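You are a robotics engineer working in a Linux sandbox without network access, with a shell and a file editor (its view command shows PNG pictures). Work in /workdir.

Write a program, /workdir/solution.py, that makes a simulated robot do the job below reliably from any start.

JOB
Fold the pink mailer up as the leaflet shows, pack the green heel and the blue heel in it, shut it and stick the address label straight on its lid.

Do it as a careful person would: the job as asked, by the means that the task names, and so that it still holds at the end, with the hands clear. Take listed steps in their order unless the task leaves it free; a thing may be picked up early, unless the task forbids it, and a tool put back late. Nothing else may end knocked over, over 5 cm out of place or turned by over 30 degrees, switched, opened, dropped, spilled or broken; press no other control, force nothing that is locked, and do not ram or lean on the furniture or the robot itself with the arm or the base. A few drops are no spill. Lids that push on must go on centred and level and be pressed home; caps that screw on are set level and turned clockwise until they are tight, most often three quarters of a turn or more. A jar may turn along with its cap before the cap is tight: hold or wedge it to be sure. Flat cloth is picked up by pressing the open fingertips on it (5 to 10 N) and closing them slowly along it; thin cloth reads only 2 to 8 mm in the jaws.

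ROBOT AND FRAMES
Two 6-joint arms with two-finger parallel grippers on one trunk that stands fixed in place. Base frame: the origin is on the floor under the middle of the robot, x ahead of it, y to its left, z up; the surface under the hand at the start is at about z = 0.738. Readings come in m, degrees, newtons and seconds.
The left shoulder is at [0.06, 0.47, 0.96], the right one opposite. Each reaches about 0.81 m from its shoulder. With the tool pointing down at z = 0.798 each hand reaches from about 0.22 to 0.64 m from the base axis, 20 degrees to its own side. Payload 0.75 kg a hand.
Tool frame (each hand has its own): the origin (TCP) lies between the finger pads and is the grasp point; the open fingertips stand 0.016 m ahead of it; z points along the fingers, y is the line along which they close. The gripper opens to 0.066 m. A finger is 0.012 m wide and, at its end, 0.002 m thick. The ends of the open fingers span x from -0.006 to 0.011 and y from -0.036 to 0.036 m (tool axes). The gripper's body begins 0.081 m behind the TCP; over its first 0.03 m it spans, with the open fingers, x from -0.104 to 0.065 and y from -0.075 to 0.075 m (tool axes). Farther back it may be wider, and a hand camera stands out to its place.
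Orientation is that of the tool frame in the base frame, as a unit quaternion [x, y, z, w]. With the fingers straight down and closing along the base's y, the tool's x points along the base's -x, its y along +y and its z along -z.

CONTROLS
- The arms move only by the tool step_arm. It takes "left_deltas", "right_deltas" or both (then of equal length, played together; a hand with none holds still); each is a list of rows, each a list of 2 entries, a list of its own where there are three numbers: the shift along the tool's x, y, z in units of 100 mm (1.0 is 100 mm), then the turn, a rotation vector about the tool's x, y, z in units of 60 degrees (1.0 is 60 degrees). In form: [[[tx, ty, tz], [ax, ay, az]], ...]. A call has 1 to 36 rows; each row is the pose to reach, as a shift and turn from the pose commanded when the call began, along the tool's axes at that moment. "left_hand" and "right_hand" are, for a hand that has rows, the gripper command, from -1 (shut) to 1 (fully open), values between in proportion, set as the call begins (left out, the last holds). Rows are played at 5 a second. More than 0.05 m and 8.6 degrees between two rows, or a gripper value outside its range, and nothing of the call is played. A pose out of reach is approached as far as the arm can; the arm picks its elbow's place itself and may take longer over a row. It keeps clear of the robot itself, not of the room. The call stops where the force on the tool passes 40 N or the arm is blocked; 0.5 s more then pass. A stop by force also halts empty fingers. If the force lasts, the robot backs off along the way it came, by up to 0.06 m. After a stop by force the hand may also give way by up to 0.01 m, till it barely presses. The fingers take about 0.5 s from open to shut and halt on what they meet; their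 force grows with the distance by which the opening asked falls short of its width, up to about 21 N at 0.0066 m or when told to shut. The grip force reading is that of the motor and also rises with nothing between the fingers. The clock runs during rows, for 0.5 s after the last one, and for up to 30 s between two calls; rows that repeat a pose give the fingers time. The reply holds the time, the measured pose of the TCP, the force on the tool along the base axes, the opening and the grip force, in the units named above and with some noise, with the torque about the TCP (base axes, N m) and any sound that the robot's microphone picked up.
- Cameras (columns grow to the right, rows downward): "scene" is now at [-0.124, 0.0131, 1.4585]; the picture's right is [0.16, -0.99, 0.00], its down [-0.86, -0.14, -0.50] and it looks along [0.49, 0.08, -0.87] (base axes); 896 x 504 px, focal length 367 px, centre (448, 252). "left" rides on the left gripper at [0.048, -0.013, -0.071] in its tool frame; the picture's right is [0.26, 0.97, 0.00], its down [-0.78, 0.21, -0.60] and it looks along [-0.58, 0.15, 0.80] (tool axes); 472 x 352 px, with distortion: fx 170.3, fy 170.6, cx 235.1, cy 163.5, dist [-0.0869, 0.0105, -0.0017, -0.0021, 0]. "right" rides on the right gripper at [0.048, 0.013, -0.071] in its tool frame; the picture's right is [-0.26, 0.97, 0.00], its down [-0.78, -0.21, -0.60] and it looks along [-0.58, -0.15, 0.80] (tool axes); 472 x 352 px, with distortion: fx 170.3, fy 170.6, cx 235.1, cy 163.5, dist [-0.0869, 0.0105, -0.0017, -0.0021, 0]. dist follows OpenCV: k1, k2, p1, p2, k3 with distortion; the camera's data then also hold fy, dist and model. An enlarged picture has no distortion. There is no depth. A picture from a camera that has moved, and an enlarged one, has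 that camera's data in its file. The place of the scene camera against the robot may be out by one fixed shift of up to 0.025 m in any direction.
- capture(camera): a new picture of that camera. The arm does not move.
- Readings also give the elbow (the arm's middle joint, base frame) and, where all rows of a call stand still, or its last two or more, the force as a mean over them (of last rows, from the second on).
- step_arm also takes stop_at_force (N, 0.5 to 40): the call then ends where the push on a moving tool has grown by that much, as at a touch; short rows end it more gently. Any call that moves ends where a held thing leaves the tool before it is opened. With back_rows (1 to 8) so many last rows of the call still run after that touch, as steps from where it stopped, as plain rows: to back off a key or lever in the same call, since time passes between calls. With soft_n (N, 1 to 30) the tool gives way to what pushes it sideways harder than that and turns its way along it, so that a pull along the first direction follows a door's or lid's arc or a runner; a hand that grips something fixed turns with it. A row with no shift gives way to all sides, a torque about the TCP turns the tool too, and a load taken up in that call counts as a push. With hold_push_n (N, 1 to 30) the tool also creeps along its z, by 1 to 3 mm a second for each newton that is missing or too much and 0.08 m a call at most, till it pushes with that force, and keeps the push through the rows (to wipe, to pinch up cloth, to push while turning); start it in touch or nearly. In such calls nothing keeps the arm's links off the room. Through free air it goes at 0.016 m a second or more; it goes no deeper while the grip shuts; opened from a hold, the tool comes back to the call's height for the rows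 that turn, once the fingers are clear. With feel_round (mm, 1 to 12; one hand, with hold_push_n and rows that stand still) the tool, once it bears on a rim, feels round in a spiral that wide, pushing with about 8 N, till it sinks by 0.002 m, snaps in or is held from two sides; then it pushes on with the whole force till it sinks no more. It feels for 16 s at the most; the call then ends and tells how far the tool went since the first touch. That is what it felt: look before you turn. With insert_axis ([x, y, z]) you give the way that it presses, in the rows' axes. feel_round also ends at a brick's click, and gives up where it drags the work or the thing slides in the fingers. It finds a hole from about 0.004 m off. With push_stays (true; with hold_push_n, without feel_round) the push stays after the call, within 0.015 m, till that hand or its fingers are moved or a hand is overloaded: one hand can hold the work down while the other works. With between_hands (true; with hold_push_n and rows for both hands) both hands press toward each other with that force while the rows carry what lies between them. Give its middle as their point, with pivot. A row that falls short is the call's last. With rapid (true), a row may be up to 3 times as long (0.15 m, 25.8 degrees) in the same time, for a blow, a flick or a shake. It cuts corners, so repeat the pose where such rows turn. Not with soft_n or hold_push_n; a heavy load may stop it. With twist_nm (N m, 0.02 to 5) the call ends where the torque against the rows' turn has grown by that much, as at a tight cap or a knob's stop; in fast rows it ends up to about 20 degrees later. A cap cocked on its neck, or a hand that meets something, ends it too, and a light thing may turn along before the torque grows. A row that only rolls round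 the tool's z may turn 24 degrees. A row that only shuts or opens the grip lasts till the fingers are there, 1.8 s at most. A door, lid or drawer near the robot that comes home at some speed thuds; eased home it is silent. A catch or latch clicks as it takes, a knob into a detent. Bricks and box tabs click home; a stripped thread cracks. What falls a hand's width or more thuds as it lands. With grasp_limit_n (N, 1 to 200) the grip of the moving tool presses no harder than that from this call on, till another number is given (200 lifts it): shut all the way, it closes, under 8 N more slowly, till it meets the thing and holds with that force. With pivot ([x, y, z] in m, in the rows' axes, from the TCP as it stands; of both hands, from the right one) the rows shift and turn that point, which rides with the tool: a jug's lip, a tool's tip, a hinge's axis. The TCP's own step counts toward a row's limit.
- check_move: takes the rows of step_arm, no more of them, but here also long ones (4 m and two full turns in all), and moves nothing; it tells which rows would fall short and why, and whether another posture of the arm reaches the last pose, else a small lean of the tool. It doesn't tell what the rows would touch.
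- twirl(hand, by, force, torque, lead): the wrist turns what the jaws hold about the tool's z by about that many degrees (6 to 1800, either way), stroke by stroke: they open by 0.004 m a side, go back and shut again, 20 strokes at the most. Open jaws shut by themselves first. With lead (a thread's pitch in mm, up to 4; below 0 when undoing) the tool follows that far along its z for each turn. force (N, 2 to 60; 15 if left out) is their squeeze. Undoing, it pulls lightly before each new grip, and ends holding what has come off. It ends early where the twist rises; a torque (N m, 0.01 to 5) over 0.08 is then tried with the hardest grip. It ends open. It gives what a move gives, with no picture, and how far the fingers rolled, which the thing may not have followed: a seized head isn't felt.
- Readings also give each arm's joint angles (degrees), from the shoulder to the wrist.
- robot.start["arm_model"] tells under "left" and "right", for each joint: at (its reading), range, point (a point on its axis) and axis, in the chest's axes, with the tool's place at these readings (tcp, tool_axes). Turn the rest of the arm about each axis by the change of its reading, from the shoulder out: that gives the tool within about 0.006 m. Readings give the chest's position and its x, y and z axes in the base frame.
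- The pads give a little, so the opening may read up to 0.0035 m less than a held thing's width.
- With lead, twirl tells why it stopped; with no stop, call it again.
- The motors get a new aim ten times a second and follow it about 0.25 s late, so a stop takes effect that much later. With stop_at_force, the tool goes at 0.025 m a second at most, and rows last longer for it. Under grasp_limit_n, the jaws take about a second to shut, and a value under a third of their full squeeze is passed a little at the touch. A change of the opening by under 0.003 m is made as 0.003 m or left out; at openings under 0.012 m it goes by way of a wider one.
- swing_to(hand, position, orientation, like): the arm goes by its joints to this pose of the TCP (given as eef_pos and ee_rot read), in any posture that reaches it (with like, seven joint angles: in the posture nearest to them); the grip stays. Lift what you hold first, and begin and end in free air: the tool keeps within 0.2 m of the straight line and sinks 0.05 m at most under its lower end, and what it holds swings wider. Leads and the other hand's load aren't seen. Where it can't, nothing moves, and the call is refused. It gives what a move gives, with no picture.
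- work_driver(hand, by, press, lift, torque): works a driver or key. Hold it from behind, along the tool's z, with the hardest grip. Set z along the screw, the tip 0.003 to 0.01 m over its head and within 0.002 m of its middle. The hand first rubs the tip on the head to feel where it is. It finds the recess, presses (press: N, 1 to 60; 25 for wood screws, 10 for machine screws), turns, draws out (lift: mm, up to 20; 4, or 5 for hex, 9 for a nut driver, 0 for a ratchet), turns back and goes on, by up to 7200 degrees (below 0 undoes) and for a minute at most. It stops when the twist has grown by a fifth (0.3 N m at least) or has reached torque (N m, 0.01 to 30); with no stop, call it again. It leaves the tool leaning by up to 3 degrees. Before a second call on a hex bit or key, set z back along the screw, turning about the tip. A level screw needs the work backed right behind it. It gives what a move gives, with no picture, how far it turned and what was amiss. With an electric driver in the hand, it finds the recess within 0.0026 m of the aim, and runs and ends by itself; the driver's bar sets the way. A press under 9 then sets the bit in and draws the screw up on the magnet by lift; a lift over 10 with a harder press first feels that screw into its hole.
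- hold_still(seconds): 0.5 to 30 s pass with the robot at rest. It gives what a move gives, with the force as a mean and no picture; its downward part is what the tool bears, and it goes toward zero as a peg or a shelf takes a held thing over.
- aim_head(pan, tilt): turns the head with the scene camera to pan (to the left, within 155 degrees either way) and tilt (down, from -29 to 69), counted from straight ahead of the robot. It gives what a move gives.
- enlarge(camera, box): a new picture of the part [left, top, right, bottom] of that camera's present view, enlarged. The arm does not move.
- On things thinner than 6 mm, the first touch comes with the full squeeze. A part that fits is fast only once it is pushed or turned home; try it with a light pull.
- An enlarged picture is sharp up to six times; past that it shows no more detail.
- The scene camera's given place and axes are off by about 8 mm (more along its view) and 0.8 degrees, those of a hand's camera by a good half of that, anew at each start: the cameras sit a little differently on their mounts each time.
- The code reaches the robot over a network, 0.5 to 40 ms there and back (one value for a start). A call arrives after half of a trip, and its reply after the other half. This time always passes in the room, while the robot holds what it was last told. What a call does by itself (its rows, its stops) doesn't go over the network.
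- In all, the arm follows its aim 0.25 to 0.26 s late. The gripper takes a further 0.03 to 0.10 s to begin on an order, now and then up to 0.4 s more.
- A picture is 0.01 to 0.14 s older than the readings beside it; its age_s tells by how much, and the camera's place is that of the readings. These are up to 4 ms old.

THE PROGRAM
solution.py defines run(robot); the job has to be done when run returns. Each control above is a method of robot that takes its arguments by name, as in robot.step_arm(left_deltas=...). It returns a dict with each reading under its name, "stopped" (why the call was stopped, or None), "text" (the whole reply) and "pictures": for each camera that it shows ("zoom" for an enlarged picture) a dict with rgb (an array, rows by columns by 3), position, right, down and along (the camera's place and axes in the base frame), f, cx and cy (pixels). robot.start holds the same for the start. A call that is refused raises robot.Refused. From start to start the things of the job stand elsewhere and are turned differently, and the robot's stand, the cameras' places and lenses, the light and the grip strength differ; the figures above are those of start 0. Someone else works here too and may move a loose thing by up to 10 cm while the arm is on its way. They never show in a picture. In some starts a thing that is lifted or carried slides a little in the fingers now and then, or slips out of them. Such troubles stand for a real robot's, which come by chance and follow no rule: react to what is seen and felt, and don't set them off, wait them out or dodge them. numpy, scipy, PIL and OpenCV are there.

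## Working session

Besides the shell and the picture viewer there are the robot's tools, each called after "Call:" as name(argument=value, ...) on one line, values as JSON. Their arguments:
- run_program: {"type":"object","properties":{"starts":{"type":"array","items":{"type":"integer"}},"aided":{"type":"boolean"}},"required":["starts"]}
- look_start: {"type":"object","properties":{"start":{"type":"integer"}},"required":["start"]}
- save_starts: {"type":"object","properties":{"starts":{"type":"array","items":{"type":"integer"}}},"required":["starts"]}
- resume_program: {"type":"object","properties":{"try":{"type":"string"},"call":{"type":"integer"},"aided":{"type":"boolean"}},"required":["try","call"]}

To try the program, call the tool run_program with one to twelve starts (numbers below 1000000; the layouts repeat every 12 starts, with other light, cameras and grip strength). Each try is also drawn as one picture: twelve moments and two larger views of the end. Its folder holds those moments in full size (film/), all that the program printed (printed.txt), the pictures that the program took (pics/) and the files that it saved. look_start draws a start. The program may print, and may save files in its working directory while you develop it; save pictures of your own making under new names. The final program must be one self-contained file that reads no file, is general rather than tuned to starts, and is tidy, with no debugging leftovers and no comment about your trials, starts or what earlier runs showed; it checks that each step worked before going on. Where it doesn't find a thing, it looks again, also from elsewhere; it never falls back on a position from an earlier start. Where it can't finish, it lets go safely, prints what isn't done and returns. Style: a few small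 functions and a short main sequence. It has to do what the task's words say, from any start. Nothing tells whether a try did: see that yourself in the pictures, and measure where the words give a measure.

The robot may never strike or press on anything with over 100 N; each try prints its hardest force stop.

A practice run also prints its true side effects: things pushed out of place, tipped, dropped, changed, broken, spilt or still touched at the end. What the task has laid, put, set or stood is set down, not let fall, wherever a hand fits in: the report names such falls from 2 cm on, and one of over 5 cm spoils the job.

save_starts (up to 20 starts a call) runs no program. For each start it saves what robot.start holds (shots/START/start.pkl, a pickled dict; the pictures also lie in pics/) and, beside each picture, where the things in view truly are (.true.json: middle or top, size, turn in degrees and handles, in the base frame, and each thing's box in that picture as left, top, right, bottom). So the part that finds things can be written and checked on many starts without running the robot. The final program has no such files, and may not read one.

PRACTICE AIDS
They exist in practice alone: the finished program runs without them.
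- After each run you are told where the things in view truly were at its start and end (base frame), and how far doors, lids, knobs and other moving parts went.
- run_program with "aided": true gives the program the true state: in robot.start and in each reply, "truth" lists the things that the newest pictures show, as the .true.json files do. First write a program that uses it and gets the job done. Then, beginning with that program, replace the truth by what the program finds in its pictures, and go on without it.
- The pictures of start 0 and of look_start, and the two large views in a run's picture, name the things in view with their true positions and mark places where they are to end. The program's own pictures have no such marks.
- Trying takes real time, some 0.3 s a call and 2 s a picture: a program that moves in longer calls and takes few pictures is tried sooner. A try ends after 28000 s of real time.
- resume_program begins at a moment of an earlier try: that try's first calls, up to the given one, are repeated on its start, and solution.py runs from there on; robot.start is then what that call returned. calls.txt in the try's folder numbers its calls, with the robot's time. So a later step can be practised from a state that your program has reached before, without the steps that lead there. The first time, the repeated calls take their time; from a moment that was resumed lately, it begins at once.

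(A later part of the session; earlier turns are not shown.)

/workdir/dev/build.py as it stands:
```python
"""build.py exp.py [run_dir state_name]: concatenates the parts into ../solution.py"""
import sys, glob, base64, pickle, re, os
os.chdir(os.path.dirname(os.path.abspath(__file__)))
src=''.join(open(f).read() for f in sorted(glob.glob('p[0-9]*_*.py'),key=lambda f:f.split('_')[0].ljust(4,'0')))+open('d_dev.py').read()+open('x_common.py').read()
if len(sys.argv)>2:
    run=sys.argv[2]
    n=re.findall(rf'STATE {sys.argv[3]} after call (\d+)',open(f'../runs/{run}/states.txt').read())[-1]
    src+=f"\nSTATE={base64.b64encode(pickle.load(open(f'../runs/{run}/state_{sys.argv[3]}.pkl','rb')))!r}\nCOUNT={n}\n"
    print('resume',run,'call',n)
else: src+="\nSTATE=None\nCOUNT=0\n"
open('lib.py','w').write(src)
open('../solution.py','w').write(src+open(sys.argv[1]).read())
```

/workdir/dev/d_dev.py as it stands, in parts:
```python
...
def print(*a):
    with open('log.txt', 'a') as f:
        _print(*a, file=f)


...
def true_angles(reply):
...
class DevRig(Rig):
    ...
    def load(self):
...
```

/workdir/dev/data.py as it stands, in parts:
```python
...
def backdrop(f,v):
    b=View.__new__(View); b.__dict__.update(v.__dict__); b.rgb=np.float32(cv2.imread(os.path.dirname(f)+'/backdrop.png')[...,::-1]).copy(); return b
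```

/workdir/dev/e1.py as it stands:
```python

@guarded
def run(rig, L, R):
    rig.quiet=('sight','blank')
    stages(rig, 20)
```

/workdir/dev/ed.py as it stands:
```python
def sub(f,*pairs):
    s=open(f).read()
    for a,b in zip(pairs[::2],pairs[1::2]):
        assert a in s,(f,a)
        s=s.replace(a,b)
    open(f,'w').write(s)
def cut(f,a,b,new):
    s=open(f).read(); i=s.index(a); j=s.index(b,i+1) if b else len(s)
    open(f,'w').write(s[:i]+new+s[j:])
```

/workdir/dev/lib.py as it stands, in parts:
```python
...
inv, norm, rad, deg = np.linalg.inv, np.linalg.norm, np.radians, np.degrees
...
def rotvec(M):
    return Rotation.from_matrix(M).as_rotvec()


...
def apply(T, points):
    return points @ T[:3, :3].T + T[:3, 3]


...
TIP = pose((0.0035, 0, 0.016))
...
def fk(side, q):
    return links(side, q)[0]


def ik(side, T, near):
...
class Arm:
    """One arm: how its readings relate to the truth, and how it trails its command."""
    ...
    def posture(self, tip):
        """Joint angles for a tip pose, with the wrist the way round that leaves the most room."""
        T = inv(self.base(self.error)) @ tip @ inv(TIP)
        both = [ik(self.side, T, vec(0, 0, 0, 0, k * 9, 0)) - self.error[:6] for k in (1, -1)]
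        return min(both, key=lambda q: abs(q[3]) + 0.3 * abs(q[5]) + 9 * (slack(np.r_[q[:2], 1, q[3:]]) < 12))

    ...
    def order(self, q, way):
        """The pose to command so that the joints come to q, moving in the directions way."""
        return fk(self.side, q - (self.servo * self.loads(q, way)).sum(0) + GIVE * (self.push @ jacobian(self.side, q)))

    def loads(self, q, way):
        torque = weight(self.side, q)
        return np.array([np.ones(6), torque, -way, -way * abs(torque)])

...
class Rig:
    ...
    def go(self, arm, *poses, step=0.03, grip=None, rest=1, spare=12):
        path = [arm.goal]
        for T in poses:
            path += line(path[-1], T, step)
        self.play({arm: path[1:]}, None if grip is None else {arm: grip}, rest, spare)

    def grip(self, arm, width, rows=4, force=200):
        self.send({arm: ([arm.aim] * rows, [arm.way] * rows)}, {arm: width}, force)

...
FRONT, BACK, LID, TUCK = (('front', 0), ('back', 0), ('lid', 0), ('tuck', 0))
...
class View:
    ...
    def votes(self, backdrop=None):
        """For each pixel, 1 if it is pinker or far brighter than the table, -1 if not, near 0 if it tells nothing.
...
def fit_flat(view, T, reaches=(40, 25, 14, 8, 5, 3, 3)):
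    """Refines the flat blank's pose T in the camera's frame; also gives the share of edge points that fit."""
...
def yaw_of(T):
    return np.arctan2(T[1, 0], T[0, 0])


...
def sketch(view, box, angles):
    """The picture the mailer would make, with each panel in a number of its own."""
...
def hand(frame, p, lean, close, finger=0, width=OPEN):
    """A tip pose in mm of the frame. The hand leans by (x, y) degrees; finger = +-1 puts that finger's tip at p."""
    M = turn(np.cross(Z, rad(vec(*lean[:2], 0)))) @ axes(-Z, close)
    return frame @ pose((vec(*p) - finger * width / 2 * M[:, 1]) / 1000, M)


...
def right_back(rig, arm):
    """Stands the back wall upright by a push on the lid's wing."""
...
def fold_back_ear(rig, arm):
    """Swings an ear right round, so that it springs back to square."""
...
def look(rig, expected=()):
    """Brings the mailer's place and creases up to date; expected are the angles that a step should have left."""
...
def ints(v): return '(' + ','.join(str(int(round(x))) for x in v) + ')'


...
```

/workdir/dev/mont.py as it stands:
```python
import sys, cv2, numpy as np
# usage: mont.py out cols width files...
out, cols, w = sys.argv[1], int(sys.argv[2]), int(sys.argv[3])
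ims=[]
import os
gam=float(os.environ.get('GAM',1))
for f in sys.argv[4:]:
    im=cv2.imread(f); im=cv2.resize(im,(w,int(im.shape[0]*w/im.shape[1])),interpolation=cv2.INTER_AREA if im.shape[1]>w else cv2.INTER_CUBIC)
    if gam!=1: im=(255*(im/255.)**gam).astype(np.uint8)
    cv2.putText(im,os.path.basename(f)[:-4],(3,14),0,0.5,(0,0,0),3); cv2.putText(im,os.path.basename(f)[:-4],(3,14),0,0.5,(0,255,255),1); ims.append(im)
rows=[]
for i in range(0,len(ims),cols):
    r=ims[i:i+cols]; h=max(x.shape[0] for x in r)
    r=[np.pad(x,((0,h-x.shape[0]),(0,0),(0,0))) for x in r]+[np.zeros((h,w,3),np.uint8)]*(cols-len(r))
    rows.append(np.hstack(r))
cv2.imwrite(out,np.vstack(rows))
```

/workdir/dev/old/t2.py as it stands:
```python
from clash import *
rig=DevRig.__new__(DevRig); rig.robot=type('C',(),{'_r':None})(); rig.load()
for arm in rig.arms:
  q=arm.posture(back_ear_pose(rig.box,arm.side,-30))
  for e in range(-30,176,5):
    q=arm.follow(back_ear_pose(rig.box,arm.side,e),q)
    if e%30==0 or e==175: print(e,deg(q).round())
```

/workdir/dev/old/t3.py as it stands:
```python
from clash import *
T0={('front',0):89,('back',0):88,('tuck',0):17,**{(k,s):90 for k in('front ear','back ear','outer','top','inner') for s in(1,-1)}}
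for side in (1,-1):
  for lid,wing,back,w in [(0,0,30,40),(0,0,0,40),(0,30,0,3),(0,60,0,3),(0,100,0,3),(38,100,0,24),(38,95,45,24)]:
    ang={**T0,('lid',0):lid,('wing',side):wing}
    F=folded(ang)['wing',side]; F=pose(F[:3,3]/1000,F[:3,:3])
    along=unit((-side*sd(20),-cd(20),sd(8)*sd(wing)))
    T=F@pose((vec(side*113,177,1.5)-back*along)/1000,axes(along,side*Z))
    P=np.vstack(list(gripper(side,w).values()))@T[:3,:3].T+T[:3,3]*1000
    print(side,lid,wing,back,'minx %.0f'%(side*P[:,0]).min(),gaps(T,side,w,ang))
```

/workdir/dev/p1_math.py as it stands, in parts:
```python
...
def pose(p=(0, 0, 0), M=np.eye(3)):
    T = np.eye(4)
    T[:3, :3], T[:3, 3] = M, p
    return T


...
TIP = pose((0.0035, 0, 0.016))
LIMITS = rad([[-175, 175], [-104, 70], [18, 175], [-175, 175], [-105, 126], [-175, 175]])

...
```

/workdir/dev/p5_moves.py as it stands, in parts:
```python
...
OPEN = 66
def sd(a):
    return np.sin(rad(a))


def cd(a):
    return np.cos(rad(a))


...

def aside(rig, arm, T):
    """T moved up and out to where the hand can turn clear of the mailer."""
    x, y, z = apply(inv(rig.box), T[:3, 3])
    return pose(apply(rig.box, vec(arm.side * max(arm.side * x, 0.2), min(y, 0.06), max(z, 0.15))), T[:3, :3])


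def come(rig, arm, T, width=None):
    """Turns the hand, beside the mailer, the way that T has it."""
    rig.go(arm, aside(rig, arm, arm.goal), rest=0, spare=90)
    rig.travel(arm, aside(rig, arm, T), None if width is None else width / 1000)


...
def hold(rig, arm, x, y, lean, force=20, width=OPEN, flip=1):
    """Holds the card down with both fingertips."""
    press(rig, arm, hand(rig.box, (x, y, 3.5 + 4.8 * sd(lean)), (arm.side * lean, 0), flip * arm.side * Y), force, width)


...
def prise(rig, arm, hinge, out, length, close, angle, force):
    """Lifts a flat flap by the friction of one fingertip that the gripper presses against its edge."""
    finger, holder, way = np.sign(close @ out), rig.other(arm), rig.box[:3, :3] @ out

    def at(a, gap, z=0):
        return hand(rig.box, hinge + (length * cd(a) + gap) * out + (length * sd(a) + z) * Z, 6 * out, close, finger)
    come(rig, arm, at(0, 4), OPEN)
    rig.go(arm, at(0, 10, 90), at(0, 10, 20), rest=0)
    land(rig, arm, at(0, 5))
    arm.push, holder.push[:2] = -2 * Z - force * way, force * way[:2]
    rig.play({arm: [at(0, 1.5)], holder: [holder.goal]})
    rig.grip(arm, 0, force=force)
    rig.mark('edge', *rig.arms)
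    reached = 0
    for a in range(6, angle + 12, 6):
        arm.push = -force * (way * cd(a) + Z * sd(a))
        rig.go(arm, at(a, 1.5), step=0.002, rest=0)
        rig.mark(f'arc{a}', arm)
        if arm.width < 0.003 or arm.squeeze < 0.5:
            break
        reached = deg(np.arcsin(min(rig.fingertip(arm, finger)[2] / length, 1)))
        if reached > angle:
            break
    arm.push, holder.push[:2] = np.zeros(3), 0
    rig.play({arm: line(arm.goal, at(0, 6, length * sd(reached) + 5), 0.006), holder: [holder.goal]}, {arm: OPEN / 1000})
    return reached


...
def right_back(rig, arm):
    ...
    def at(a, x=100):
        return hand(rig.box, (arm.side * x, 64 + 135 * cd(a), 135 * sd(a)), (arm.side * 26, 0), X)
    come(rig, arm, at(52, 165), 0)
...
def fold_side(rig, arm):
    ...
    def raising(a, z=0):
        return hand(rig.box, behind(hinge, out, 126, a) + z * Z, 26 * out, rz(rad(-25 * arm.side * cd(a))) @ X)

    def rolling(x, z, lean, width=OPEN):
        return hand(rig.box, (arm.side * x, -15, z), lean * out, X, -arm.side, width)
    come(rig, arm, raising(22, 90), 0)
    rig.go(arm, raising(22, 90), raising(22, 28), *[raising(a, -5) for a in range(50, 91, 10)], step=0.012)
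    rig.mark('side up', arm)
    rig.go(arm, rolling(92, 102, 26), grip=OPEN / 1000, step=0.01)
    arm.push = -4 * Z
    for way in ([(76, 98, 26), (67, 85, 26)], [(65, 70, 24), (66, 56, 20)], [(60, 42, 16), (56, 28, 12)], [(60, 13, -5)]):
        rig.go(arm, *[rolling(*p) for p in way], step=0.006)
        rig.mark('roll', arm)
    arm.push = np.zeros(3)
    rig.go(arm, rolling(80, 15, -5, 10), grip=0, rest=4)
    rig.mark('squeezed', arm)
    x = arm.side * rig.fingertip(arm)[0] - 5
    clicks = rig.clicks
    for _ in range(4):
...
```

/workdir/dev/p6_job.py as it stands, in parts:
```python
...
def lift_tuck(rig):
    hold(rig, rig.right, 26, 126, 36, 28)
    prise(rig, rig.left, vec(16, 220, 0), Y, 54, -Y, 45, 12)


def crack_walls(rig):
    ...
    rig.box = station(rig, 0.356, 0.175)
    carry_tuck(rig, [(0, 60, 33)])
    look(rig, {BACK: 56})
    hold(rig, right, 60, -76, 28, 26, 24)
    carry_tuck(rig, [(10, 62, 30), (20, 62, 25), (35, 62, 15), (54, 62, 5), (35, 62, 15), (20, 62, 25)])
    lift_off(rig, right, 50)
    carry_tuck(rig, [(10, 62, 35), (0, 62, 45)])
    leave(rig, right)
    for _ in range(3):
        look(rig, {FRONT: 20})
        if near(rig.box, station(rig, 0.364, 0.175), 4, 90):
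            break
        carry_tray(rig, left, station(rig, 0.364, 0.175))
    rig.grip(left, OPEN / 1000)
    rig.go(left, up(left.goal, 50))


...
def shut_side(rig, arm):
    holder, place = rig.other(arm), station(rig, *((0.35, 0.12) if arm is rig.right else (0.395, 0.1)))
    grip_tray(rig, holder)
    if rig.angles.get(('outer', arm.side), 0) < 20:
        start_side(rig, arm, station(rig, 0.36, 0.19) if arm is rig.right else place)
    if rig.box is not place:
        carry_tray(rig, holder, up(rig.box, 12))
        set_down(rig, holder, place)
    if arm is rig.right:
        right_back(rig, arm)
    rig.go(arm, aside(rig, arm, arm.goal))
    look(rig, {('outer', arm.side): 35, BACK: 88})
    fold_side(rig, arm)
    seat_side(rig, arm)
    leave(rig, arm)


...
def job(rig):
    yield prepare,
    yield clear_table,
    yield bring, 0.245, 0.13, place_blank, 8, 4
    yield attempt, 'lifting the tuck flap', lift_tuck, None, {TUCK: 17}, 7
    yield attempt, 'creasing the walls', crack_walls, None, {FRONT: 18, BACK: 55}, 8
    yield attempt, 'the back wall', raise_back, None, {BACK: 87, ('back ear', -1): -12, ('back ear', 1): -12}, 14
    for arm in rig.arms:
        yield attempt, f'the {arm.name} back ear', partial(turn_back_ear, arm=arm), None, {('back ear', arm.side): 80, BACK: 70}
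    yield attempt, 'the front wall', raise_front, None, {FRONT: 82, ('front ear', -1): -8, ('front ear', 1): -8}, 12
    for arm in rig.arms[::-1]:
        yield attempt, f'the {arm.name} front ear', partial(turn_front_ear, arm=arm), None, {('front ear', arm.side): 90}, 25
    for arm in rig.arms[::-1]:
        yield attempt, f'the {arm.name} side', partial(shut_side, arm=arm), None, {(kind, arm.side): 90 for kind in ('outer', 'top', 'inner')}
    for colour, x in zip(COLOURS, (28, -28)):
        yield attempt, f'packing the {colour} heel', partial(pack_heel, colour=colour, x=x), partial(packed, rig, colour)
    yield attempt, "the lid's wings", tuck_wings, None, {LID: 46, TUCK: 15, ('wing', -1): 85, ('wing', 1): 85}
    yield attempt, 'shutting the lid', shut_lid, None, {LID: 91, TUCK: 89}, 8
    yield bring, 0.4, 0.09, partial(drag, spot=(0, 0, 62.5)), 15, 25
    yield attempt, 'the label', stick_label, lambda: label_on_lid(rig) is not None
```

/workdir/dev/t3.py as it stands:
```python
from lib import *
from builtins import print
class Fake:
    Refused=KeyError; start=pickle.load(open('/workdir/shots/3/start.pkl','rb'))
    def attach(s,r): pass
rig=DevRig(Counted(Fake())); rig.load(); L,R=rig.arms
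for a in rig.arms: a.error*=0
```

```bash
cd /workdir/runs; sed -n 1,11p 089_start9/log.txt | cut -c1-150; tail -5 089_start9/calls.txt | cut -c1-150; echo; sed -n 32,58p 089_start0/log.txt | cut -c1-150; echo; sed -n '9,13p;50,58p;98,113p' 089_start1/log.txt | cut -c1-170
```

```text
  scatter 0.36 z 0.7488 moved 0.0001 | 
gauge 1.4 1.9 0.1 z 2.3
== 0 survey ok, call 51, t 98
  heel seen [array([-1., -2.]), array([-3., -0.])] |  | off 0.1 0.2 0.0
  pinch | l (-157,255,6) m(0,-1,-1) F(0,0,9) w44.7 g33.3 |  | off 0.1 0.2 0.0
  placed | l (-219,387,7) m(0,0,0) F(1,1,3) w44.7 g32.5 |  | off 0.6 0.3 0.2
   ! the left upper arm leant on something, up to 43 N
   ! hardest press of base, trunk or arm so far: 43 N
   ! stopped in row 12 (left hand): the arm was blocked (upper arm on something outside); the commanded pose is now the measured one
FAILED stopped in row 12 (left hand): the arm was blocked (upper arm on something outside); the commanded pose is now the measured one
  failed s11 | l (-232,70,302) m(0,0,0) F(1,1,-1) w53.7 g0.1 | r (417,-271,254) m(0,0,0) F(0,-1,0) w66.0 g0.0 |  | off 0.0 0.0 -0.0
68 124.0 s step_arm
69 125.4 s step_arm
70 130.5 s step_arm
71 133.6 s step_arm
72 133.7 s enlarge

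   ~ box moved 4.5 -7.6 2.8 call 142 l(10,253,10)
  edge | l (10,253,10) m(-6,11,7) F(-3,17,-1) w25.2 g10.2 | r (26,125,7) m(0,-1,0) F(1,-11,21) w65.9 g0.2 | T10 | off 4.4 -7.1 2.9
  arc6 | l (10,255,20) m(-6,12,11) F(3,25,1) w17.8 g9.3 | T20 | off 4.6 -7.7 3.1
  arc12 | l (10,254,27) m(-6,13,12) F(4,24,3) w12.0 g8.7 | T29 | off 4.8 -7.7 3.1
  arc18 | l (29,228,31) m(13,-12,11) F(2,0,0) w0.0 g16.4 | T12 | off 4.6 -6.9 3.0
 look s17 0s cover 0.83 moved 3.9 -6.5 2.8 err -0.5 0.3 -0.1 T12
== 3 lifting the tuck flap ok, call 149, t 249
   ~ box moved -1.0 3.9 -1.5 call 163 l(51,225,34)
  pinch | l (52,226,34) m(2,-1,3) F(-9,-13,1) w2.3 g21.2 | L5 T69 | off -0.9 0.6 -0.2
  carry | l (52,121,183) m(2,-2,0) F(-8,-6,-2) w2.1 g21.2 | B63 L4 T28 ro-8 rt8 | off -0.9 0.7 0.2
   ~ box moved -0.6 20.1 -0.8 call 167 r(201,35,149)
   ~ box moved -39.4 131.2 -3.3 call 168 l(50,137,182)
  carry | l (50,137,182) m(0,1,4) F(-7,-9,-1) w2.1 g21.0 | B69 L4 T20 | off -1.6 31.2 -0.2
 look s18 0s cover 0.94 moved -1.5 32.0 0.2 err 0.1 0.8 0.4 B72
   ~ box moved -0.3 -5.9 -0.2 call 182 l(52,61,237)
  carry | l (52,61,237) m(2,0,2) F(-6,-7,-3) w2.1 g20.6 | F27 B53 T24 ro3 | off -0.9 -6.8 -0.2 t27
   ~ box moved -0.2 26.6 -0.2 call 183 r(57,-75,60)
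   ~ box moved -0.1 24.4 0.2 call 184 l(51,124,186)
  carry | l (51,124,186) m(1,1,7) F(-5,-6,1) w2.1 g20.6 | F23 B76 L4 T26 | off -0.9 44.2 -0.2
 look s19 0s cover 0.89 moved -1.5 45.0 -0.3 err -0.6 0.8 -0.0 F24 T36/26
 look s20 0s cover 0.89 moved -2.5 68.0 0.2 err 0.1 0.7 0.0 F24
   ~ box moved 2.0 -48.1 -0.2 call 189 l(56,-57,182)
 look s21 0s cover 0.79 moved -1.0 12.0 0.0 err -0.7 -6.4 -0.3 F32/23 T19/-3
   ~ box moved 1.0 -13.0 -0.0 call 191 l(55,-13,182)
   ~ box moved -35.2 -89.1 -25.3 call 192 l(55,-1,182)
 look s22 0s cover 0.87 moved -37.1 -83.7 -25.2 err -1.6 -0.7 -0.4 F20 B56 T14/-1
== 4 creasing the walls ok, call 195, t 333

  heel seen [array([-0., -2.]), array([-1., -1.])] |  | off 0.4 -0.5 -0.2
  pinch | l (-197,128,6) m(1,-1,-1) F(1,0,6) w45.1 g33.2 |  | off 0.4 -0.6 -0.2
   ! stopped in row 3 (left hand): the held thing left the tool; the commanded pose is now the measured one
   ! stopped in row 1 (left hand): the held thing left the tool; the commanded pose is now the measured one
  placed | l (-373,255,26) m(0,2,6) F(0,-2,2) w0.0 g23.7 |  | off -0.0 -0.5 -0.0
  carry | l (51,136,183) m(1,0,5) F(-6,-9,-2) w1.8 g33.1 | B59 L3 T30 | off 1.0 3.2 0.1
 look s23 0s cover 0.98 moved 0.5 4.0 0.0 err -0.1 0.8 -0.1 B62
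  carry | l (49,61,238) m(-1,-1,3) F(-6,-6,-3) w1.8 g33.0 | F20 B61 T24 ro2 | off -2.0 -2.2 -0.0 t20
   ~ box moved 0.7 6.3 -0.4 call 213 r(60,-75,58)
   ~ box moved 0.5 20.9 -1.6 call 214 l(52,125,191)
  carry | l (52,125,191) m(2,2,12) F(-2,-4,5) w1.8 g33.0 | F20 B66 L3 T38 | off -0.6 25.1 -2.0
 look s24 0s cover 0.95 moved -1.5 24.5 -1.8 err -0.9 0.2 -0.0 F20 T46/38
   ~ box moved 0.4 -4.0 1.8 call 217 l(48,85,195)
 look s25 0s cover 0.94 moved -0.5 14.5 0.5 err -0.7 -1.7 0.4 F22 T48/34
   ~ box moved 0.6 4.4 -0.3 call 404 l(-40,-51,31)
  pinch | l (-40,-51,31) m(0,1,-2) F(-1,2,8) w1.8 g33.6 | F86 B70 lbe81 rbe81 | off 0.3 4.8 -0.5
   ~ box moved -10.7 -15.3 1.7 call 405 l(-52,-66,63)
  lifted | l (-41,-50,33) m(-1,2,0) F(2,4,-4) w1.8 g32.6 | F74 B70 lbe81 lo3 | off -4.4 4.5 -0.2 t14
  under | r (175,-6,-18) m(0,0,0) F(7,-4,0) w66.0 g0.1 | F74 B70 lbe81 lo3 rbe81 | off -5.0 4.7 -0.2 t14
  down | l (-42,-52,31) m(-2,0,-2) F(-3,-1,10) w1.8 g32.5 | r (176,-7,35) m(0,0,-1) F(6,-4,2) w66.0 g0.0 | B70 lbe81 rbe81 ro11 rt6 ri6 | off -3.1 3.3 0.5
  side up | l (-42,-52,31) m(-2,0,-2) F(-1,1,10) w1.8 g32.9 | r (40,-6,129) m(0,1,2) F(8,-5,1) w66.0 g0.0 | lbe81 rt11 ri10 | off -2.9 3.8 0.7
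   ~ box moved 71.1 -11.7 -0.3 call 414 l(30,-61,29)
 look s35 0s cover 0.76 moved -1.6 3.0 0.0 err -0.3 0.4 0.2 B88 ro42
  side up | r (90,-15,114) m(0,0,2) F(6,-3,-1) w0.0 g25.2 | F87 B86 lbe81 ro87 rt4 ri3 | off 0.1 0.3 0.1
  roll | r (96,-16,70) m(-1,-1,-1) F(2,-2,3) w65.8 g0.9 | F87 B85 lbe81 rbe83 ro54 rt78 ri21 | off 0.1 0.3 0.1
  roll | r (96,-14,59) m(-1,1,14) F(16,-9,19) w66.0 g0.9 | F87 B85 lbe81 rbe86 ro49 rt94 ri19 | off -1.3 0.7 0.8
   ! stopped in row 5 (right hand): the force on the tool passed its limit at 40 N (the readings are from after the stop); the commanded pose is now the me
the right side: stopped in row 5 (right hand): the force on the tool passed its limit at 40 N (the readings are from after the stop); the commanded pose is now the measur
 look s36 0s cover 0.97 moved -8.0 5.0 1.7 err -1.1 1.1 -0.3 rbe94/81 ro45 rt90/54 ri90/8
AGAIN the right side
```

```bash
cd /workdir/dev; python3 - <<'E'
import pickle,numpy as np
L=pickle.load(open('/workdir/runs/089_start9/log.pkl','rb'))
for d in L[-4:]:
    if 'left' in d: print(np.degrees(d['left'][0]).round(),np.degrees(d['left'][1]).round())
import glob
for f in sorted(glob.glob('/workdir/runs/08*/log.pkl')):
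    L=pickle.load(open(f,'rb'))
    Q=np.degrees([d['left'][0] for d in L if 'left' in d]); k=Q[:,1].argmin(); print(f[14:26],Q[k].round())
L=pickle.load(open('/workdir/runs/089_start1/log.pkl','rb'))
for i,d in enumerate(L):
    if 'right' in d and np.degrees(d['right'][1][1])>63: print(i,np.degrees(d['right'][0]).round(),np.degrees(d['right'][1]).round())
s=pickle.load(open('/workdir/shots/3/start.pkl','rb'))
print([j['range'] for j in s['arm_model']['right']['joints']] if 'joints' in s['arm_model']['right'] else s['arm_model']['right'].keys())
E
cd ../runs/089_start9; ls film; python3 ../../dev/mont.py /tmp/m.png 1 1100 film.png
```

```text
[ -4.  34. 101.   0.  54.  -3.] [ -4.  34. 101.  -0.  54.  -3.]
[ -4.  29. 100.  -0.  60.  -2.] [ -4.  29. 100.  -0.  59.  -3.]
[ 15. -20. 119.   0.  82. 106.] [ 15. -20. 119.   0.  82. 106.]
[ 45. -30. 117.   0.  94. 139.] [ 48. -31. 118.   0.  94. 140.]
080_start0/l [  40.  -20.  142.   -0.   56. -137.]
081_start0/l [  40.  -20.  142.   -0.   56. -137.]
082_start0/l [  31.   -7.  130.    0.   55. -147.]
083_start11/ [ 15. -20. 119.   0.  81. 105.]
084_start11/ [ 10. -19. 118.  -1.  80.  95.]
085_start11/ [ 10. -19. 118.  -1.  80.  95.]
086_start11/ [ 17. -21. 119.  -1.  81. 102.]
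087_start11/ [ 17. -21. 119.  -1.  81. 102.]
088_start11/ [  11.    6.  123.   44.   52. -114.]
089_start0/l [ 29. -31. 118.   0.  91. 122.]
089_start1/l [ 15. -22. 120.   5.  84. 108.]
089_start2/l [ 10. -22. 111.  -0.  93. 101.]
089_start9/l [ 45. -30. 117.   0.  94. 139.]
306 [ 66.  66.  35.   0.  63. -21.] [ 66.  65.  36.   1.  63. -21.]
307 [ 67.  66.  35.   0.  64. -20.] [ 67.  66.  35.   0.  64. -20.]
308 [ 66.  66.  35.   1.  63. -21.] [ 66.  66.  34.   1.  64. -21.]
309 [ 66.  65.  25.   0.  75. -20.] [ 66.  65.  25.   0.  75. -20.]
348 [  63.   64.   23.    6.   70. -100.] [  63.   64.   22.    6.   71. -100.]
389 [  64.   64.   39.   -6.   81. -112.] [  64.   65.   39.   -6.   81. -112.]
390 [  64.   65.   37.   -7.   83. -112.] [  65.   66.   36.   -8.   84. -111.]
391 [  65.   67.   36.   -8.   84. -111.] [  65.   66.   36.   -8.   84. -111.]
394 [  64.   66.   37.   -7.   83. -112.] [  65.   66.   36.   -8.   84. -111.]
395 [  65.   67.   36.   -8.   84. -112.] [  65.   66.   36.   -8.   84. -111.]
398 [  64.   67.   36.   -8.   84. -112.] [  65.   66.   36.   -8.   84. -111.]
399 [  64.   67.   36.   -8.   84. -112.] [  65.   66.   36.   -8.   84. -111.]
402 [  64.   67.   36.   -7.   84. -112.] [  65.   66.   36.   -8.   84. -111.]
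403 [  64.   67.   35.   -8.   84. -112.] [  65.   66.   36.   -8.   84. -111.]
dict_keys(['at', 'range', 'point', 'axis', 'slides', 'tcp', 'tool_axes'])
00_0s.png
01_5s.png
02_22s.png
03_35s.png
04_46s.png
05_62s.png
06_67s.png
07_84s.png
08_98s.png
09_113s.png
10_125s.png
11_134s.png
```

View /tmp/m.png

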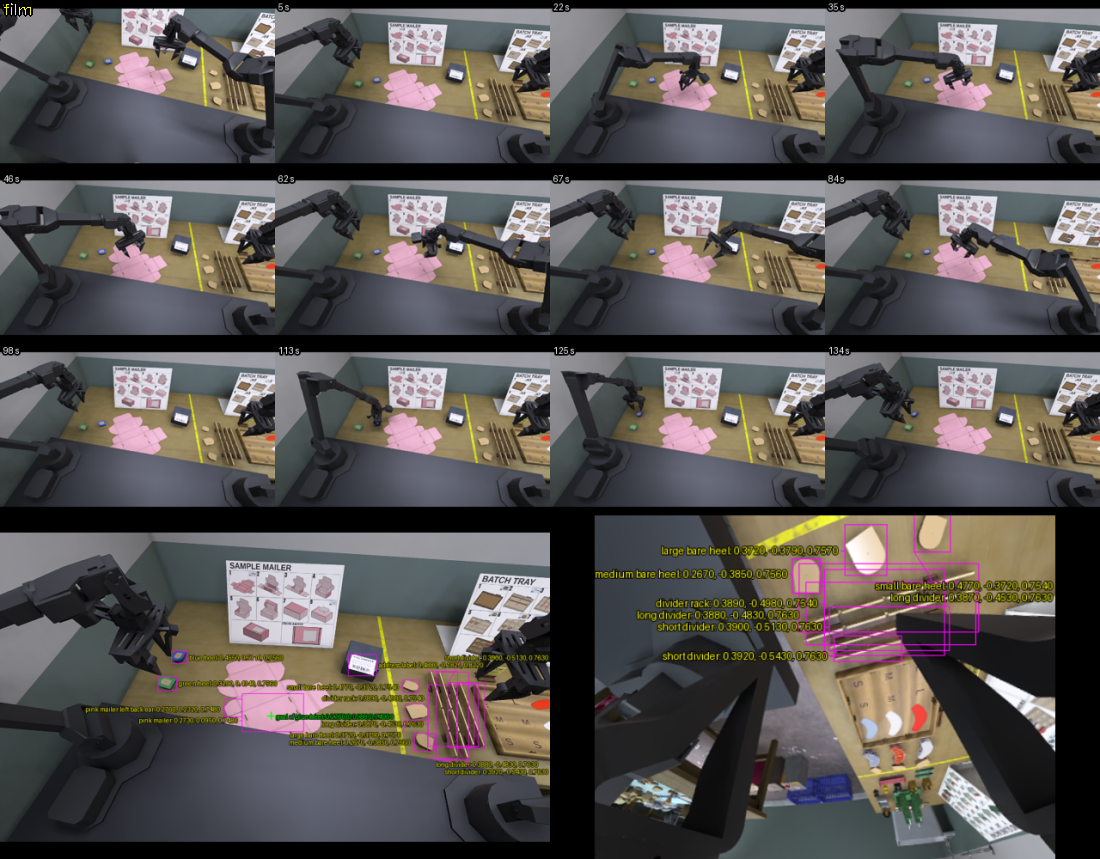

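```bash
cd /workdir/dev; sed -n '66,72p' ../runs/089_start1/log.txt | cut -c1-170;  sed -n '28,31p' ../runs/089_start0/log.txt | cut -c1-170; grep -h "edge\|arc\|landed" ../runs/089_start[12]/log.txt | cut -c1-170; python3 - <<'E'
import pickle,numpy as np
s=pickle.load(open('/workdir/shots/3/start.pkl','rb'))
print(s['arm_model']['right']['range'])
from lib import *
from builtins import print
import zlib,glob
for f in sorted(glob.glob('/workdir/runs/08[39]*/state_1.pkl')):
    S=pickle.loads(zlib.decompress(pickle.load(open(f,'rb'))))
    for n in ('left','right'):
        a=Arm(n); a.error=S[n]['error']; T=hand(np.eye(4),(360,200 if n=='left' else 20,750),(0,0),X); q=a.posture(T); E=fk(a.side,q)@TIP
        print(f[14:26],n,ints((E-T)[:3,3]*1000),ints(deg(rotvec(E[:3,:3]@T[:3,:3].T))),ints(deg(q)))
E
cat data.py; cat t2.py
```

```text
  ear35 | l (-122,11,15) m(0,2,0) F(0,7,-4) w56.1 g1.3 | lbe33 rbe-14 | off -0.2 0.6 -0.1
  ear95 | l (-83,-12,18) m(-1,-1,-1) F(0,4,-5) w55.9 g0.1 | F20 lbe93 rbe-14 | off -0.1 0.6 -0.1
  ear140 | l (-52,-1,21) m(-1,-1,-1) F(-4,-3,3) w55.9 g0.2 | F20 B77 lbe132 rbe-14 | off 0.1 0.6 -0.1
  ear175 | l (-39,21,22) m(0,0,-1) F(-2,-4,2) w55.9 g0.1 | F20 B70 lbe158 rbe-14 | off 0.1 0.6 -0.1
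 look s29 0s cover 0.99 moved -2.0 1.5 0.0 err 0.1 -0.5 0.0 B70 lbe82
== 6 the left back ear ok, call 276, t 474
   ! right hand out of reach, approached as far as the arm can: row 6 (row 6: joint 2 at its end (1 is at the shoulder); short by 0.011 m and 0.0 degrees)
  leg | l (-29,51,3) m(-3,-1,0) F(9,5,12) w65.9 g0.0 |  | off -25.0 -18.6 0.6
 look s16 0s cover 0.84 moved -1.0 -1.0 0.5 err -0.7 0.2 -0.1 
== 2 placing the mailer ok, call 122, t 199
  landed5 | l (17,248,3) m(1,2,0) F(3,4,3) w65.9 g0.1 |  | off -0.0 0.4 0.2
  landed9 | l (-85,241,2) m(0,3,2) F(-1,-2,8) w0.0 g26.0 |  | off -0.1 -0.5 -0.2
  landed9 | l (17,244,5) m(1,-2,1) F(-7,-8,12) w65.3 g0.1 |  | off -0.6 0.2 0.1
  edge | l (17,247,6) m(1,5,3) F(4,20,-2) w54.1 g9.3 | r (29,122,6) m(3,-4,0) F(2,-13,28) w66.0 g1.1 | T2 | off -0.7 0.2 0.1
  arc6 | l (17,248,8) m(1,5,-1) F(6,25,-3) w53.6 g9.8 | T5 | off -0.6 0.1 0.2
  arc12 | l (16,247,15) m(0,5,0) F(5,23,-2) w52.4 g9.7 | T11 | off -0.1 -0.2 0.4
  arc18 | l (14,246,18) m(-2,6,-2) F(5,23,-1) w51.1 g10.8 | T15 | off 0.4 -1.1 1.0
  arc24 | l (13,244,26) m(-3,6,0) F(1,15,0) w49.0 g8.9 | T23 | off 0.9 -1.7 1.3
  arc30 | l (13,242,33) m(-3,7,3) F(-2,12,2) w44.6 g6.8 | T33 | off 0.9 -1.7 1.3
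  arc36 | l (13,242,38) m(-3,9,3) F(4,21,5) w37.5 g6.6 | T40 | off 0.9 -1.7 1.3
  arc42 | l (13,238,45) m(-3,9,5) F(5,21,8) w30.8 g5.3 | T50 | off 0.9 -1.7 1.3
  landed3 | l (19,248,4) m(3,2,1) F(-8,-12,6) w65.8 g0.0 |  | off 1.0 -0.7 0.0
  edge | l (13,253,9) m(-3,10,6) F(4,25,-1) w33.3 g10.1 | r (27,124,5) m(1,-2,-2) F(1,-13,21) w66.0 g0.1 | T7 | off 4.1 -5.5 2.1
  arc6 | l (12,253,16) m(-4,10,7) F(2,23,-1) w29.5 g10.2 | T15 | off 4.3 -6.0 2.3
  arc12 | l (12,253,25) m(-4,12,10) F(3,21,1) w21.5 g8.4 | T25 | off 4.9 -6.5 2.7
  arc18 | l (12,253,35) m(-4,13,15) F(0,19,5) w9.7 g7.6 | T38 | off 4.9 -6.5 2.7
  arc24 | l (12,250,42) m(-4,12,16) F(-1,15,8) w2.5 g11.3 | T48 | off 4.9 -6.5 2.7
[[-175.0, 175.0], [-104.0, 70.0], [0.0, 0.0], [2.0, 178.0], [-175.0, 175.0], [-105.0, 126.0], [-175.0, 175.0]]
083_start11/ left (-1,-5,-2) (0,-1,-5) (43,31,107,-1,41,-51)
083_start11/ right (2,-11,-3) (-3,0,1) (58,59,49,-1,74,148)
089_start0/s left (1,-4,1) (-1,-1,3) (43,30,108,0,40,-45)
089_start0/s right (3,-2,0) (0,1,-2) (58,59,49,1,72,149)
089_start1/s left (-4,-2,1) (-1,4,6) (41,31,106,5,45,-47)
089_start1/s right (-2,-7,-4) (-2,-2,-2) (59,58,53,-3,70,153)
089_start2/s left (1,4,-1) (1,1,1) (42,31,106,0,44,-47)
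089_start2/s right (-1,3,-1) (0,-1,-1) (59,59,50,-1,70,150)
089_start9/s left (-2,5,-2) (1,1,1) (42,31,107,0,43,-47)
089_start9/s right (-2,1,-4) (0,-1,0) (59,59,51,-1,70,149)
from lib import *
from builtins import print
import glob,os
def load(f):
    f=f[:-4]; d=pickle.load(open(f+'.pkl','rb')); v=View.__new__(View); v.rgb=np.float32(cv2.imread(f+'.png')[...,::-1]).copy(); v.camera,v.f,v.centre=d['camera'],d['f'],d['centre']; return v,d
def backdrop(f,v):
    b=View.__new__(View); b.__dict__.update(v.__dict__); b.rgb=np.float32(cv2.imread(os.path.dirname(f)+'/backdrop.png')[...,::-1]).copy(); return b
from lib import *
from builtins import print
rows=[]
for s in (29,20,26,0):
    v=View(pickle.load(open(f'../shots/{s}/start.pkl','rb'))['pictures']['scene'])
    u=v.project(np.array([(x,y,.738) for x in (.18,.6) for y in (-.25,.6)])); lo=u.min(0); k=896/(u.max(0)-lo)[0]
    v.rgb=cv2.warpAffine(v.rgb,np.array([[k,0,-k*lo[0]],[0,k,-k*lo[1]]]),(896,400),flags=cv2.INTER_LINEAR); v.f*=k; v.centre=(v.centre-lo)*k
    p=v.pinkness(); print(s,np.round(np.percentile(p,(5,20,40,60,70,80,90,97))*100))
    lk=Likeness(v)
    rows.append(np.hstack([v.rgb[...,::-1],np.dstack([np.clip(100+p*600,0,255)]*3),np.dstack([lk.card*255]*3)]))
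cv2.imwrite('../pics/m.png',cv2.resize(np.vstack(rows),None,fx=.55,fy=.55))
```

```bash
cd /workdir/dev; python3 build.py e1.py 089_start1 7; cat > /tmp/a.py <<'E'
import sys; sys.path.insert(0,'/workdir/dev')
from t3 import *
print(rig.box[:2,3]*1000, deg(yaw_of(rig.box)))
import pickle
Lg=pickle.load(open('/workdir/runs/089_start1/log.pkl','rb'))
def send(plans,grips=None,force=200):
    for a,(J,W) in plans.items():
        Q=deg([ik(a.side,a.order(q,w),q) for q,w in zip(J,W)]); a.q=a.aim
        print(a.name[0],len(J),ints(apply(inv(rig.box),a.goal[:3,3])*1000),ints(Q[:,1]) if Q[:,1].max()>60 else '',ints(Q[:,2]) if Q[:,1].max()>60 else '')
rig.send=send; rig.robot._r.check=lambda *a:0
right_back(rig,R); fold_back_ear(rig,R)
E
cd /tmp; python3 a.py; grep -n -A3 "^27[6-9]\|^28[0-9]" /workdir/runs/089_start1/calls.txt | head -0
```

```text
resume 089_start1 call 276
[371.5 177. ] -91.0
r 1 (202,-2,150)  
r 58 (200,60,150)  
r 5 (165,147,106) (39,45,52,60,60) (65,57,46,31,31)
r 22 (165,110,127) (66,66,66,66,66,63,63,62,61,60,56,51,57,61,64,64,61,60,55,51,48,48) (21,23,23,24,24,21,21,21,22,23,32,40,33,24,21,21,21,25,35,42,48,48)
r 3 (200,60,150)  
r 16 (200,49,150)  
r 7 (129,49,18)  
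r 10 (122,9,15)  
r 9 (82,-11,19)  
r 7 (52,-1,22)  
r 6 (39,22,23)  
r 12 (160,-7,108)  
```

```bash
cd /workdir/dev; python3 - <<'E'
from ed import *
sub('p1_math.py',"[18, 175]","[26, 175]")
cut('p5_moves.py',"def aside(","def come(",'''def aside(rig, arm, T):
    """T moved up and out to where the hand can turn clear of the mailer."""
    (x, y, z), (x0, y0, z0) = T[:3, 3], rig.box[:3, 3]
    return pose((np.clip(x, 0.27, max(x0 + 0.06, 0.3)), y0 - arm.side * max(arm.side * (y0 - y), 0.2), np.clip(z, z0 + 0.15, 1)), T[:3, :3])


''')
sub('p5_moves.py',"(arm.side * 26, 0), X)","(arm.side * 32, 0), X)",
"arm.push, holder.push[:2] = -2 * Z - force * way, force * way[:2]","arm.push, holder.push[:2] = -2 * Z - 1.4 * force * way, 1.4 * force * way[:2]",
"arm.push = -force * (way * cd(a) + Z * sd(a))","arm.push = -1.4 * force * (way * cd(a) + Z * sd(a))",
"def rolling(x, z, lean, width=OPEN):","def rolling(x, z, lean, width=48):",
"rig.go(arm, rolling(92, 102, 26), grip=OPEN / 1000, step=0.01)","rig.go(arm, rolling(94, 104, 24), rolling(91, 87, 24), grip=0.048, step=0.012)",
"([(76, 98, 26), (67, 85, 26)], [(65, 70, 24), (66, 56, 20)], [(60, 42, 16), (56, 28, 12)], [(60, 13, -5)])",
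"([(77, 85, 26), (67, 77, 26)], [(62, 65, 24), (62, 53, 20)], [(59, 41, 16), (56, 28, 12)], [(60, 13, -5)])")
sub('p6_job.py',"hold(rig, rig.right, 26, 126, 36, 28)","hold(rig, rig.right, 26, 126, 36, 30)","-Y, 45, 12)","-Y, 45, 10)",
"(0.35, 0.12) if arm is rig.right else (0.395, 0.1)","(0.335, 0.115) if arm is rig.right else (0.395, 0.085)",
"yield bring, 0.4, 0.09,","yield bring, 0.405, 0.085,")
cut('p6_job.py',"    for _ in range(3):\n        look(rig, {FRONT: 20})","    rig.grip(left, OPEN","")
sub('p6_job.py',"""crack_walls, None, {FRONT: 18, BACK: 55}, 8
""","""crack_walls, None, {FRONT: 18, BACK: 55}, 8
    yield bring, 0.366, 0.168, partial(drag, spot=(0, -20, 3.5)), 7, 15
""")
E
cat > t5.py <<'E'
"""t5.py pkl...: picture, votes and true sketch"""
from data import *
import sys
rows=[]
for f in sys.argv[1:]:
    v,d=load(f); b=backdrop(f,v); vote=v.votes(b)
    ang={**d['angles'],**true_angles({'truth':d['truth']})}
    sk=sketch(v,d['true'],ang); e=(cv2.morphologyEx(sk,cv2.MORPH_GRADIENT,np.ones((2,2)))>0)
    V=np.dstack([127+127*vote]*3); V[e]=(0,0,255)
    ys,xs=np.nonzero(sk); cy,cx=int(ys.mean()),int(xs.mean()); y0,x0=np.clip(cy-170,0,504-340),np.clip(cx-200,0,896-400)
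    rows.append(np.vstack([v.rgb[y0:y0+340,x0:x0+400,::-1],V[y0:y0+340,x0:x0+400]]))
cv2.imwrite('/tmp/m.png',np.hstack(rows))
E
python3 build.py e1.py 089_start1 3; J=1 python3 dry.py 2>&1 | cut -c1-170 | grep -v "^# .* l q3\|q2<[0-5]"; python3 t5.py ../runs/089_start2/s0{29,36,43}*.pkl
```

```text
resume 089_start1 call 142
# the right back ear r q3>30 |q4|<49 q5 6..66 q6 -151..138 q2<64
# the right front ear r q3>38 |q4|<23 q5 25..72 q6 -53..138 q2<62
# the right side r q3>30 |q4|<34 q5 28..87 q6 -159..133 q2<66
s 820.8
3 prise<lift_tuck l hand -15(16,243,3)
3 land<prise<lift_tuck l hand -12(16,246,8)
3 prise<lift_tuck r hand -15(26,126,6)
3 leave l hand 5(16,247,49)
3 leave r feeder 5(32,126,24)
6 hold_side<raise_back r feeder 4(168,0,5)
6 leave r feeder 4(168,0,5)
7 hold_side<turn_back_ear r feeder 4(168,0,5)
7 leave r feeder 4(168,0,5)
8 fold_back_ear<turn_back_ear r feeder -11(129,49,18)
9 hold_side<raise_front r feeder 4(168,0,5)
9 leave r feeder 4(168,0,5)
11 hold_side<turn_front_ear r feeder 4(168,0,5)
11 leave r feeder 4(168,0,5)
12 start_side<shut_side r feeder -3(197,-6,-20)
12 fold_side<shut_side r hand -7(84,-15,15)
12 seat_side<shut_side r hand 1(85,-15,26)
13 start_side<shut_side l hand 2(-40,-6,127)
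13 fold_side<shut_side l hand -13(-85,-15,15)
13 seat_side<shut_side l hand 6(-85,-15,26)
19 leave<stick_label r plate 2(85,-70,109)[ WARN:0@0.512] global loadsave.cpp:1063 imwrite_ Unsupported depth image for selected encoder is fallbacked to CV_8U.
```

View /tmp/m.png

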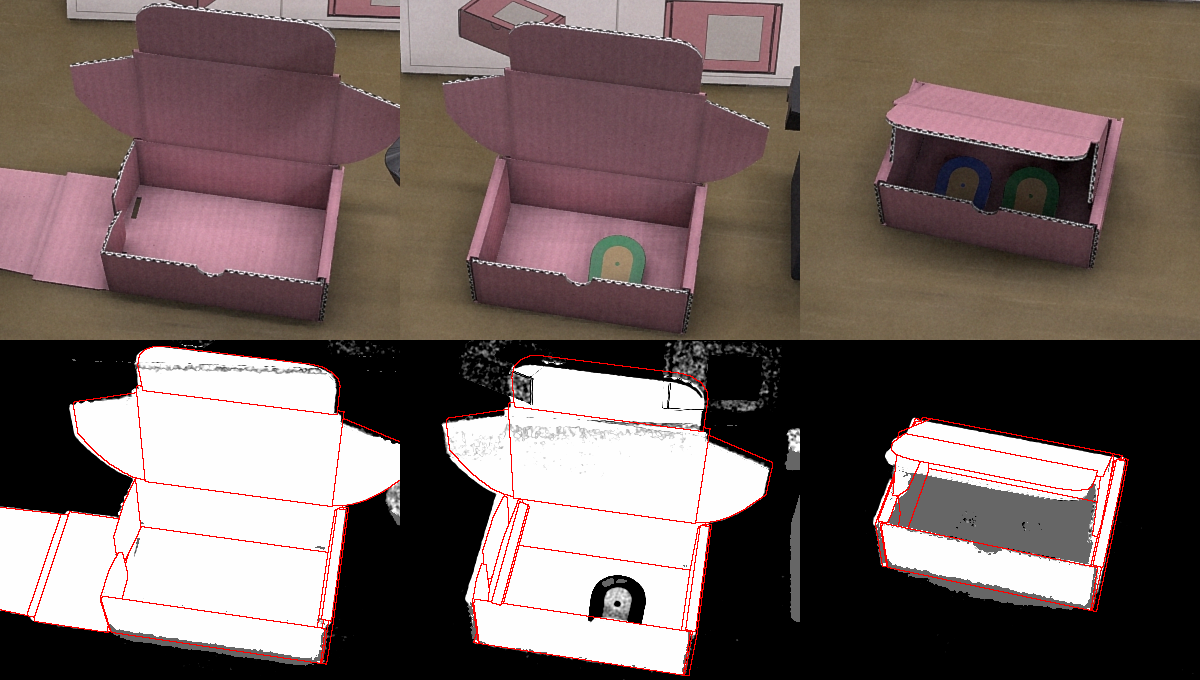

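```bash
cd /workdir/dev; grep -h "scatter\|gauge\|heel seen\|pinch | r\|squeezed\|wings |" ../runs/089_start2/log.txt | cut -c1-150; cat > /tmp/a.py <<'E'
import sys; sys.path.insert(0,'/workdir/dev')
from data import *
for r in sorted(glob.glob('/workdir/runs/089*')):
    out=[]
    for f in sorted(glob.glob(r+'/s*_st[012].pkl'))[3:]:
        v,d=load(f)
        if v.f<900: continue
        if d['stage']==0:
            import zlib; S=pickle.loads(zlib.decompress(pickle.load(open(r+'/state_1.pkl','rb')))); given=v.camera; v.camera=S['eye']['camera']; d['true']=S['box']
            print(r[-6:],'cam vs given',ints((v.camera-given)[:3,3]*1000),deg(rotvec(v.camera[:3,:3]@given[:3,:3].T)))
        seen,share=fit_flat(v,inv(v.camera)@d['true']); E=inv(d['true'])@v.camera@seen
        print('  ',f[-12:-4],round(share,2),E[:3,3]*1000,deg(rotvec(E[:3,:3])).round(2), ints(d['true'][:2,3]*1000))
E
cd /tmp; python3 a.py
```

```text
  scatter 0.43 z 0.7438 moved 0.0001 | 
gauge 0.7 0.1 -0.5 z 0.3
  heel seen [array([-3., -1.]), array([-2., -3.])] |  | off 0.3 -0.1 -0.1
  squeezed | r (85,-13,18) m(0,2,2) F(17,-6,3) w8.8 g25.8 | F87 B85 lbe81 rt69 ri111 | off 1.9 -0.1 0.6 t1
  pinch | r (85,-15,12) m(0,0,-2) F(-5,3,6) w8.5 g25.7 |  | off 2.1 1.3 0.4
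  squeezed | l (-88,-13,15) m(-3,2,0) F(-9,-5,3) w9.0 g25.7 | lt72 li108 | off -2.0 0.4 -0.6
  heel seen [array([-5., -3.]), array([-3., -2.])] | T5 rt87 | off 3.1 3.1 0.5
  heel seen [array([-2., -1.]), array([-3., -3.])] | T5 rt87 | off 2.5 3.1 0.4
  wings | l (-109,59,129) m(0,0,-1) F(-1,-2,1) w2.0 g25.6 | r (106,61,133) m(-3,2,2) F(3,-2,0) w2.0 g25.7 | T5 rt87 | off 2.6 3.3 0.2
start0 cam vs given (-4,-6,-3) [ 0.3 -0.1  0.1]
   s004_st0 0.99 [-0. -0.  0.] [-0.  0. -0.] (302,75)
start0 cam vs given (0,0,0) [0. 0. 0.]
   s005_st0 1.0 [ 0.   0.1 -0. ] [-0. -0. -0.] (302,75)
   s010_st1 1.0 [-0.3 -0.  -0. ] [-0. -0. -0.] (302,75)
   s013_st1 1.0 [-0.3 -0.  -0. ] [-0. -0. -0.] (302,75)
   s014_st2 1.0 [-0.3 -0.   0.3] [-0.1 -0.1  0. ] (257,136)
   s015_st2 1.0 [-0.1  0.2 -0.4] [-0.1  0.1  0.2] (263,104)
   s016_st2 0.99 [-0.2  0.3 -0.4] [-0.1  0.2  0. ] (244,131)
start1 cam vs given (21,-7,-3) [-0.3 -0.7  0.1]
   s004_st0 0.99 [-0. -0.  0.] [-0. -0. -0.] (284,84)
start1 cam vs given (0,0,0) [0. 0. 0.]
   s005_st0 1.0 [-0.1  0.  -0. ] [0. 0. 0.] (284,84)
   s010_st1 1.0 [-0.1  0.  -0. ] [0. 0. 0.] (284,84)
   s016_st1 1.0 [-0.3 -0.2 -0. ] [-0.  0.  0.] (284,84)
   s018_st1 1.0 [-0.3 -0.2 -0. ] [0. 0. 0.] (284,84)
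   s019_st2 1.0 [-0.1 -0.2  0.5] [-0.1 -0.   0.2] (247,135)
   s020_st2 0.99 [-0.   0.  -0.1] [-0.   0.1  0.2] (248,121)
   s021_st2 1.0 [ 0.2  0.2 -0.2] [-0.   0.1  0.3] (246,130)
start2 cam vs given (11,17,2) [-0.2 -1.1 -0.5]
   s004_st0 1.0 [0. 0. 0.] [-0.  0.  0.] (230,229)
start2 cam vs given (0,0,0) [0. 0. 0.]
   s005_st0 0.99 [ 0.  -0.1 -0. ] [-0. -0.  0.] (230,229)
   s010_st1 0.99 [ 0.  -0.1  0. ] [-0. -0.  0.] (230,229)
   s013_st1 1.0 [ 0. -0. -0.] [-0.  0.  0.] (230,229)
   s014_st2 1.0 [-0.5 -0.3  0.5] [-0.  -0.   0.2] (242,162)
   s015_st2 1.0 [-0.6 -0.2  0.5] [-0.  -0.1  0.2] (244,133)
start9 cam vs given (11,-1,6) [-0.   0.1  0.5]
   s004_st0 0.99 [ 0.  0. -0.] [-0.  0. -0.] (275,96)
start9 cam vs given (0,0,0) [0. 0. 0.]
   s005_st0 1.0 [ 0.1 -0.  -0.1] [-0.  0.  0.] (275,96)
   s011_st1 1.0 [-0.2  0.3 -0.1] [-0.1 -0.  -0. ] (275,96)
```

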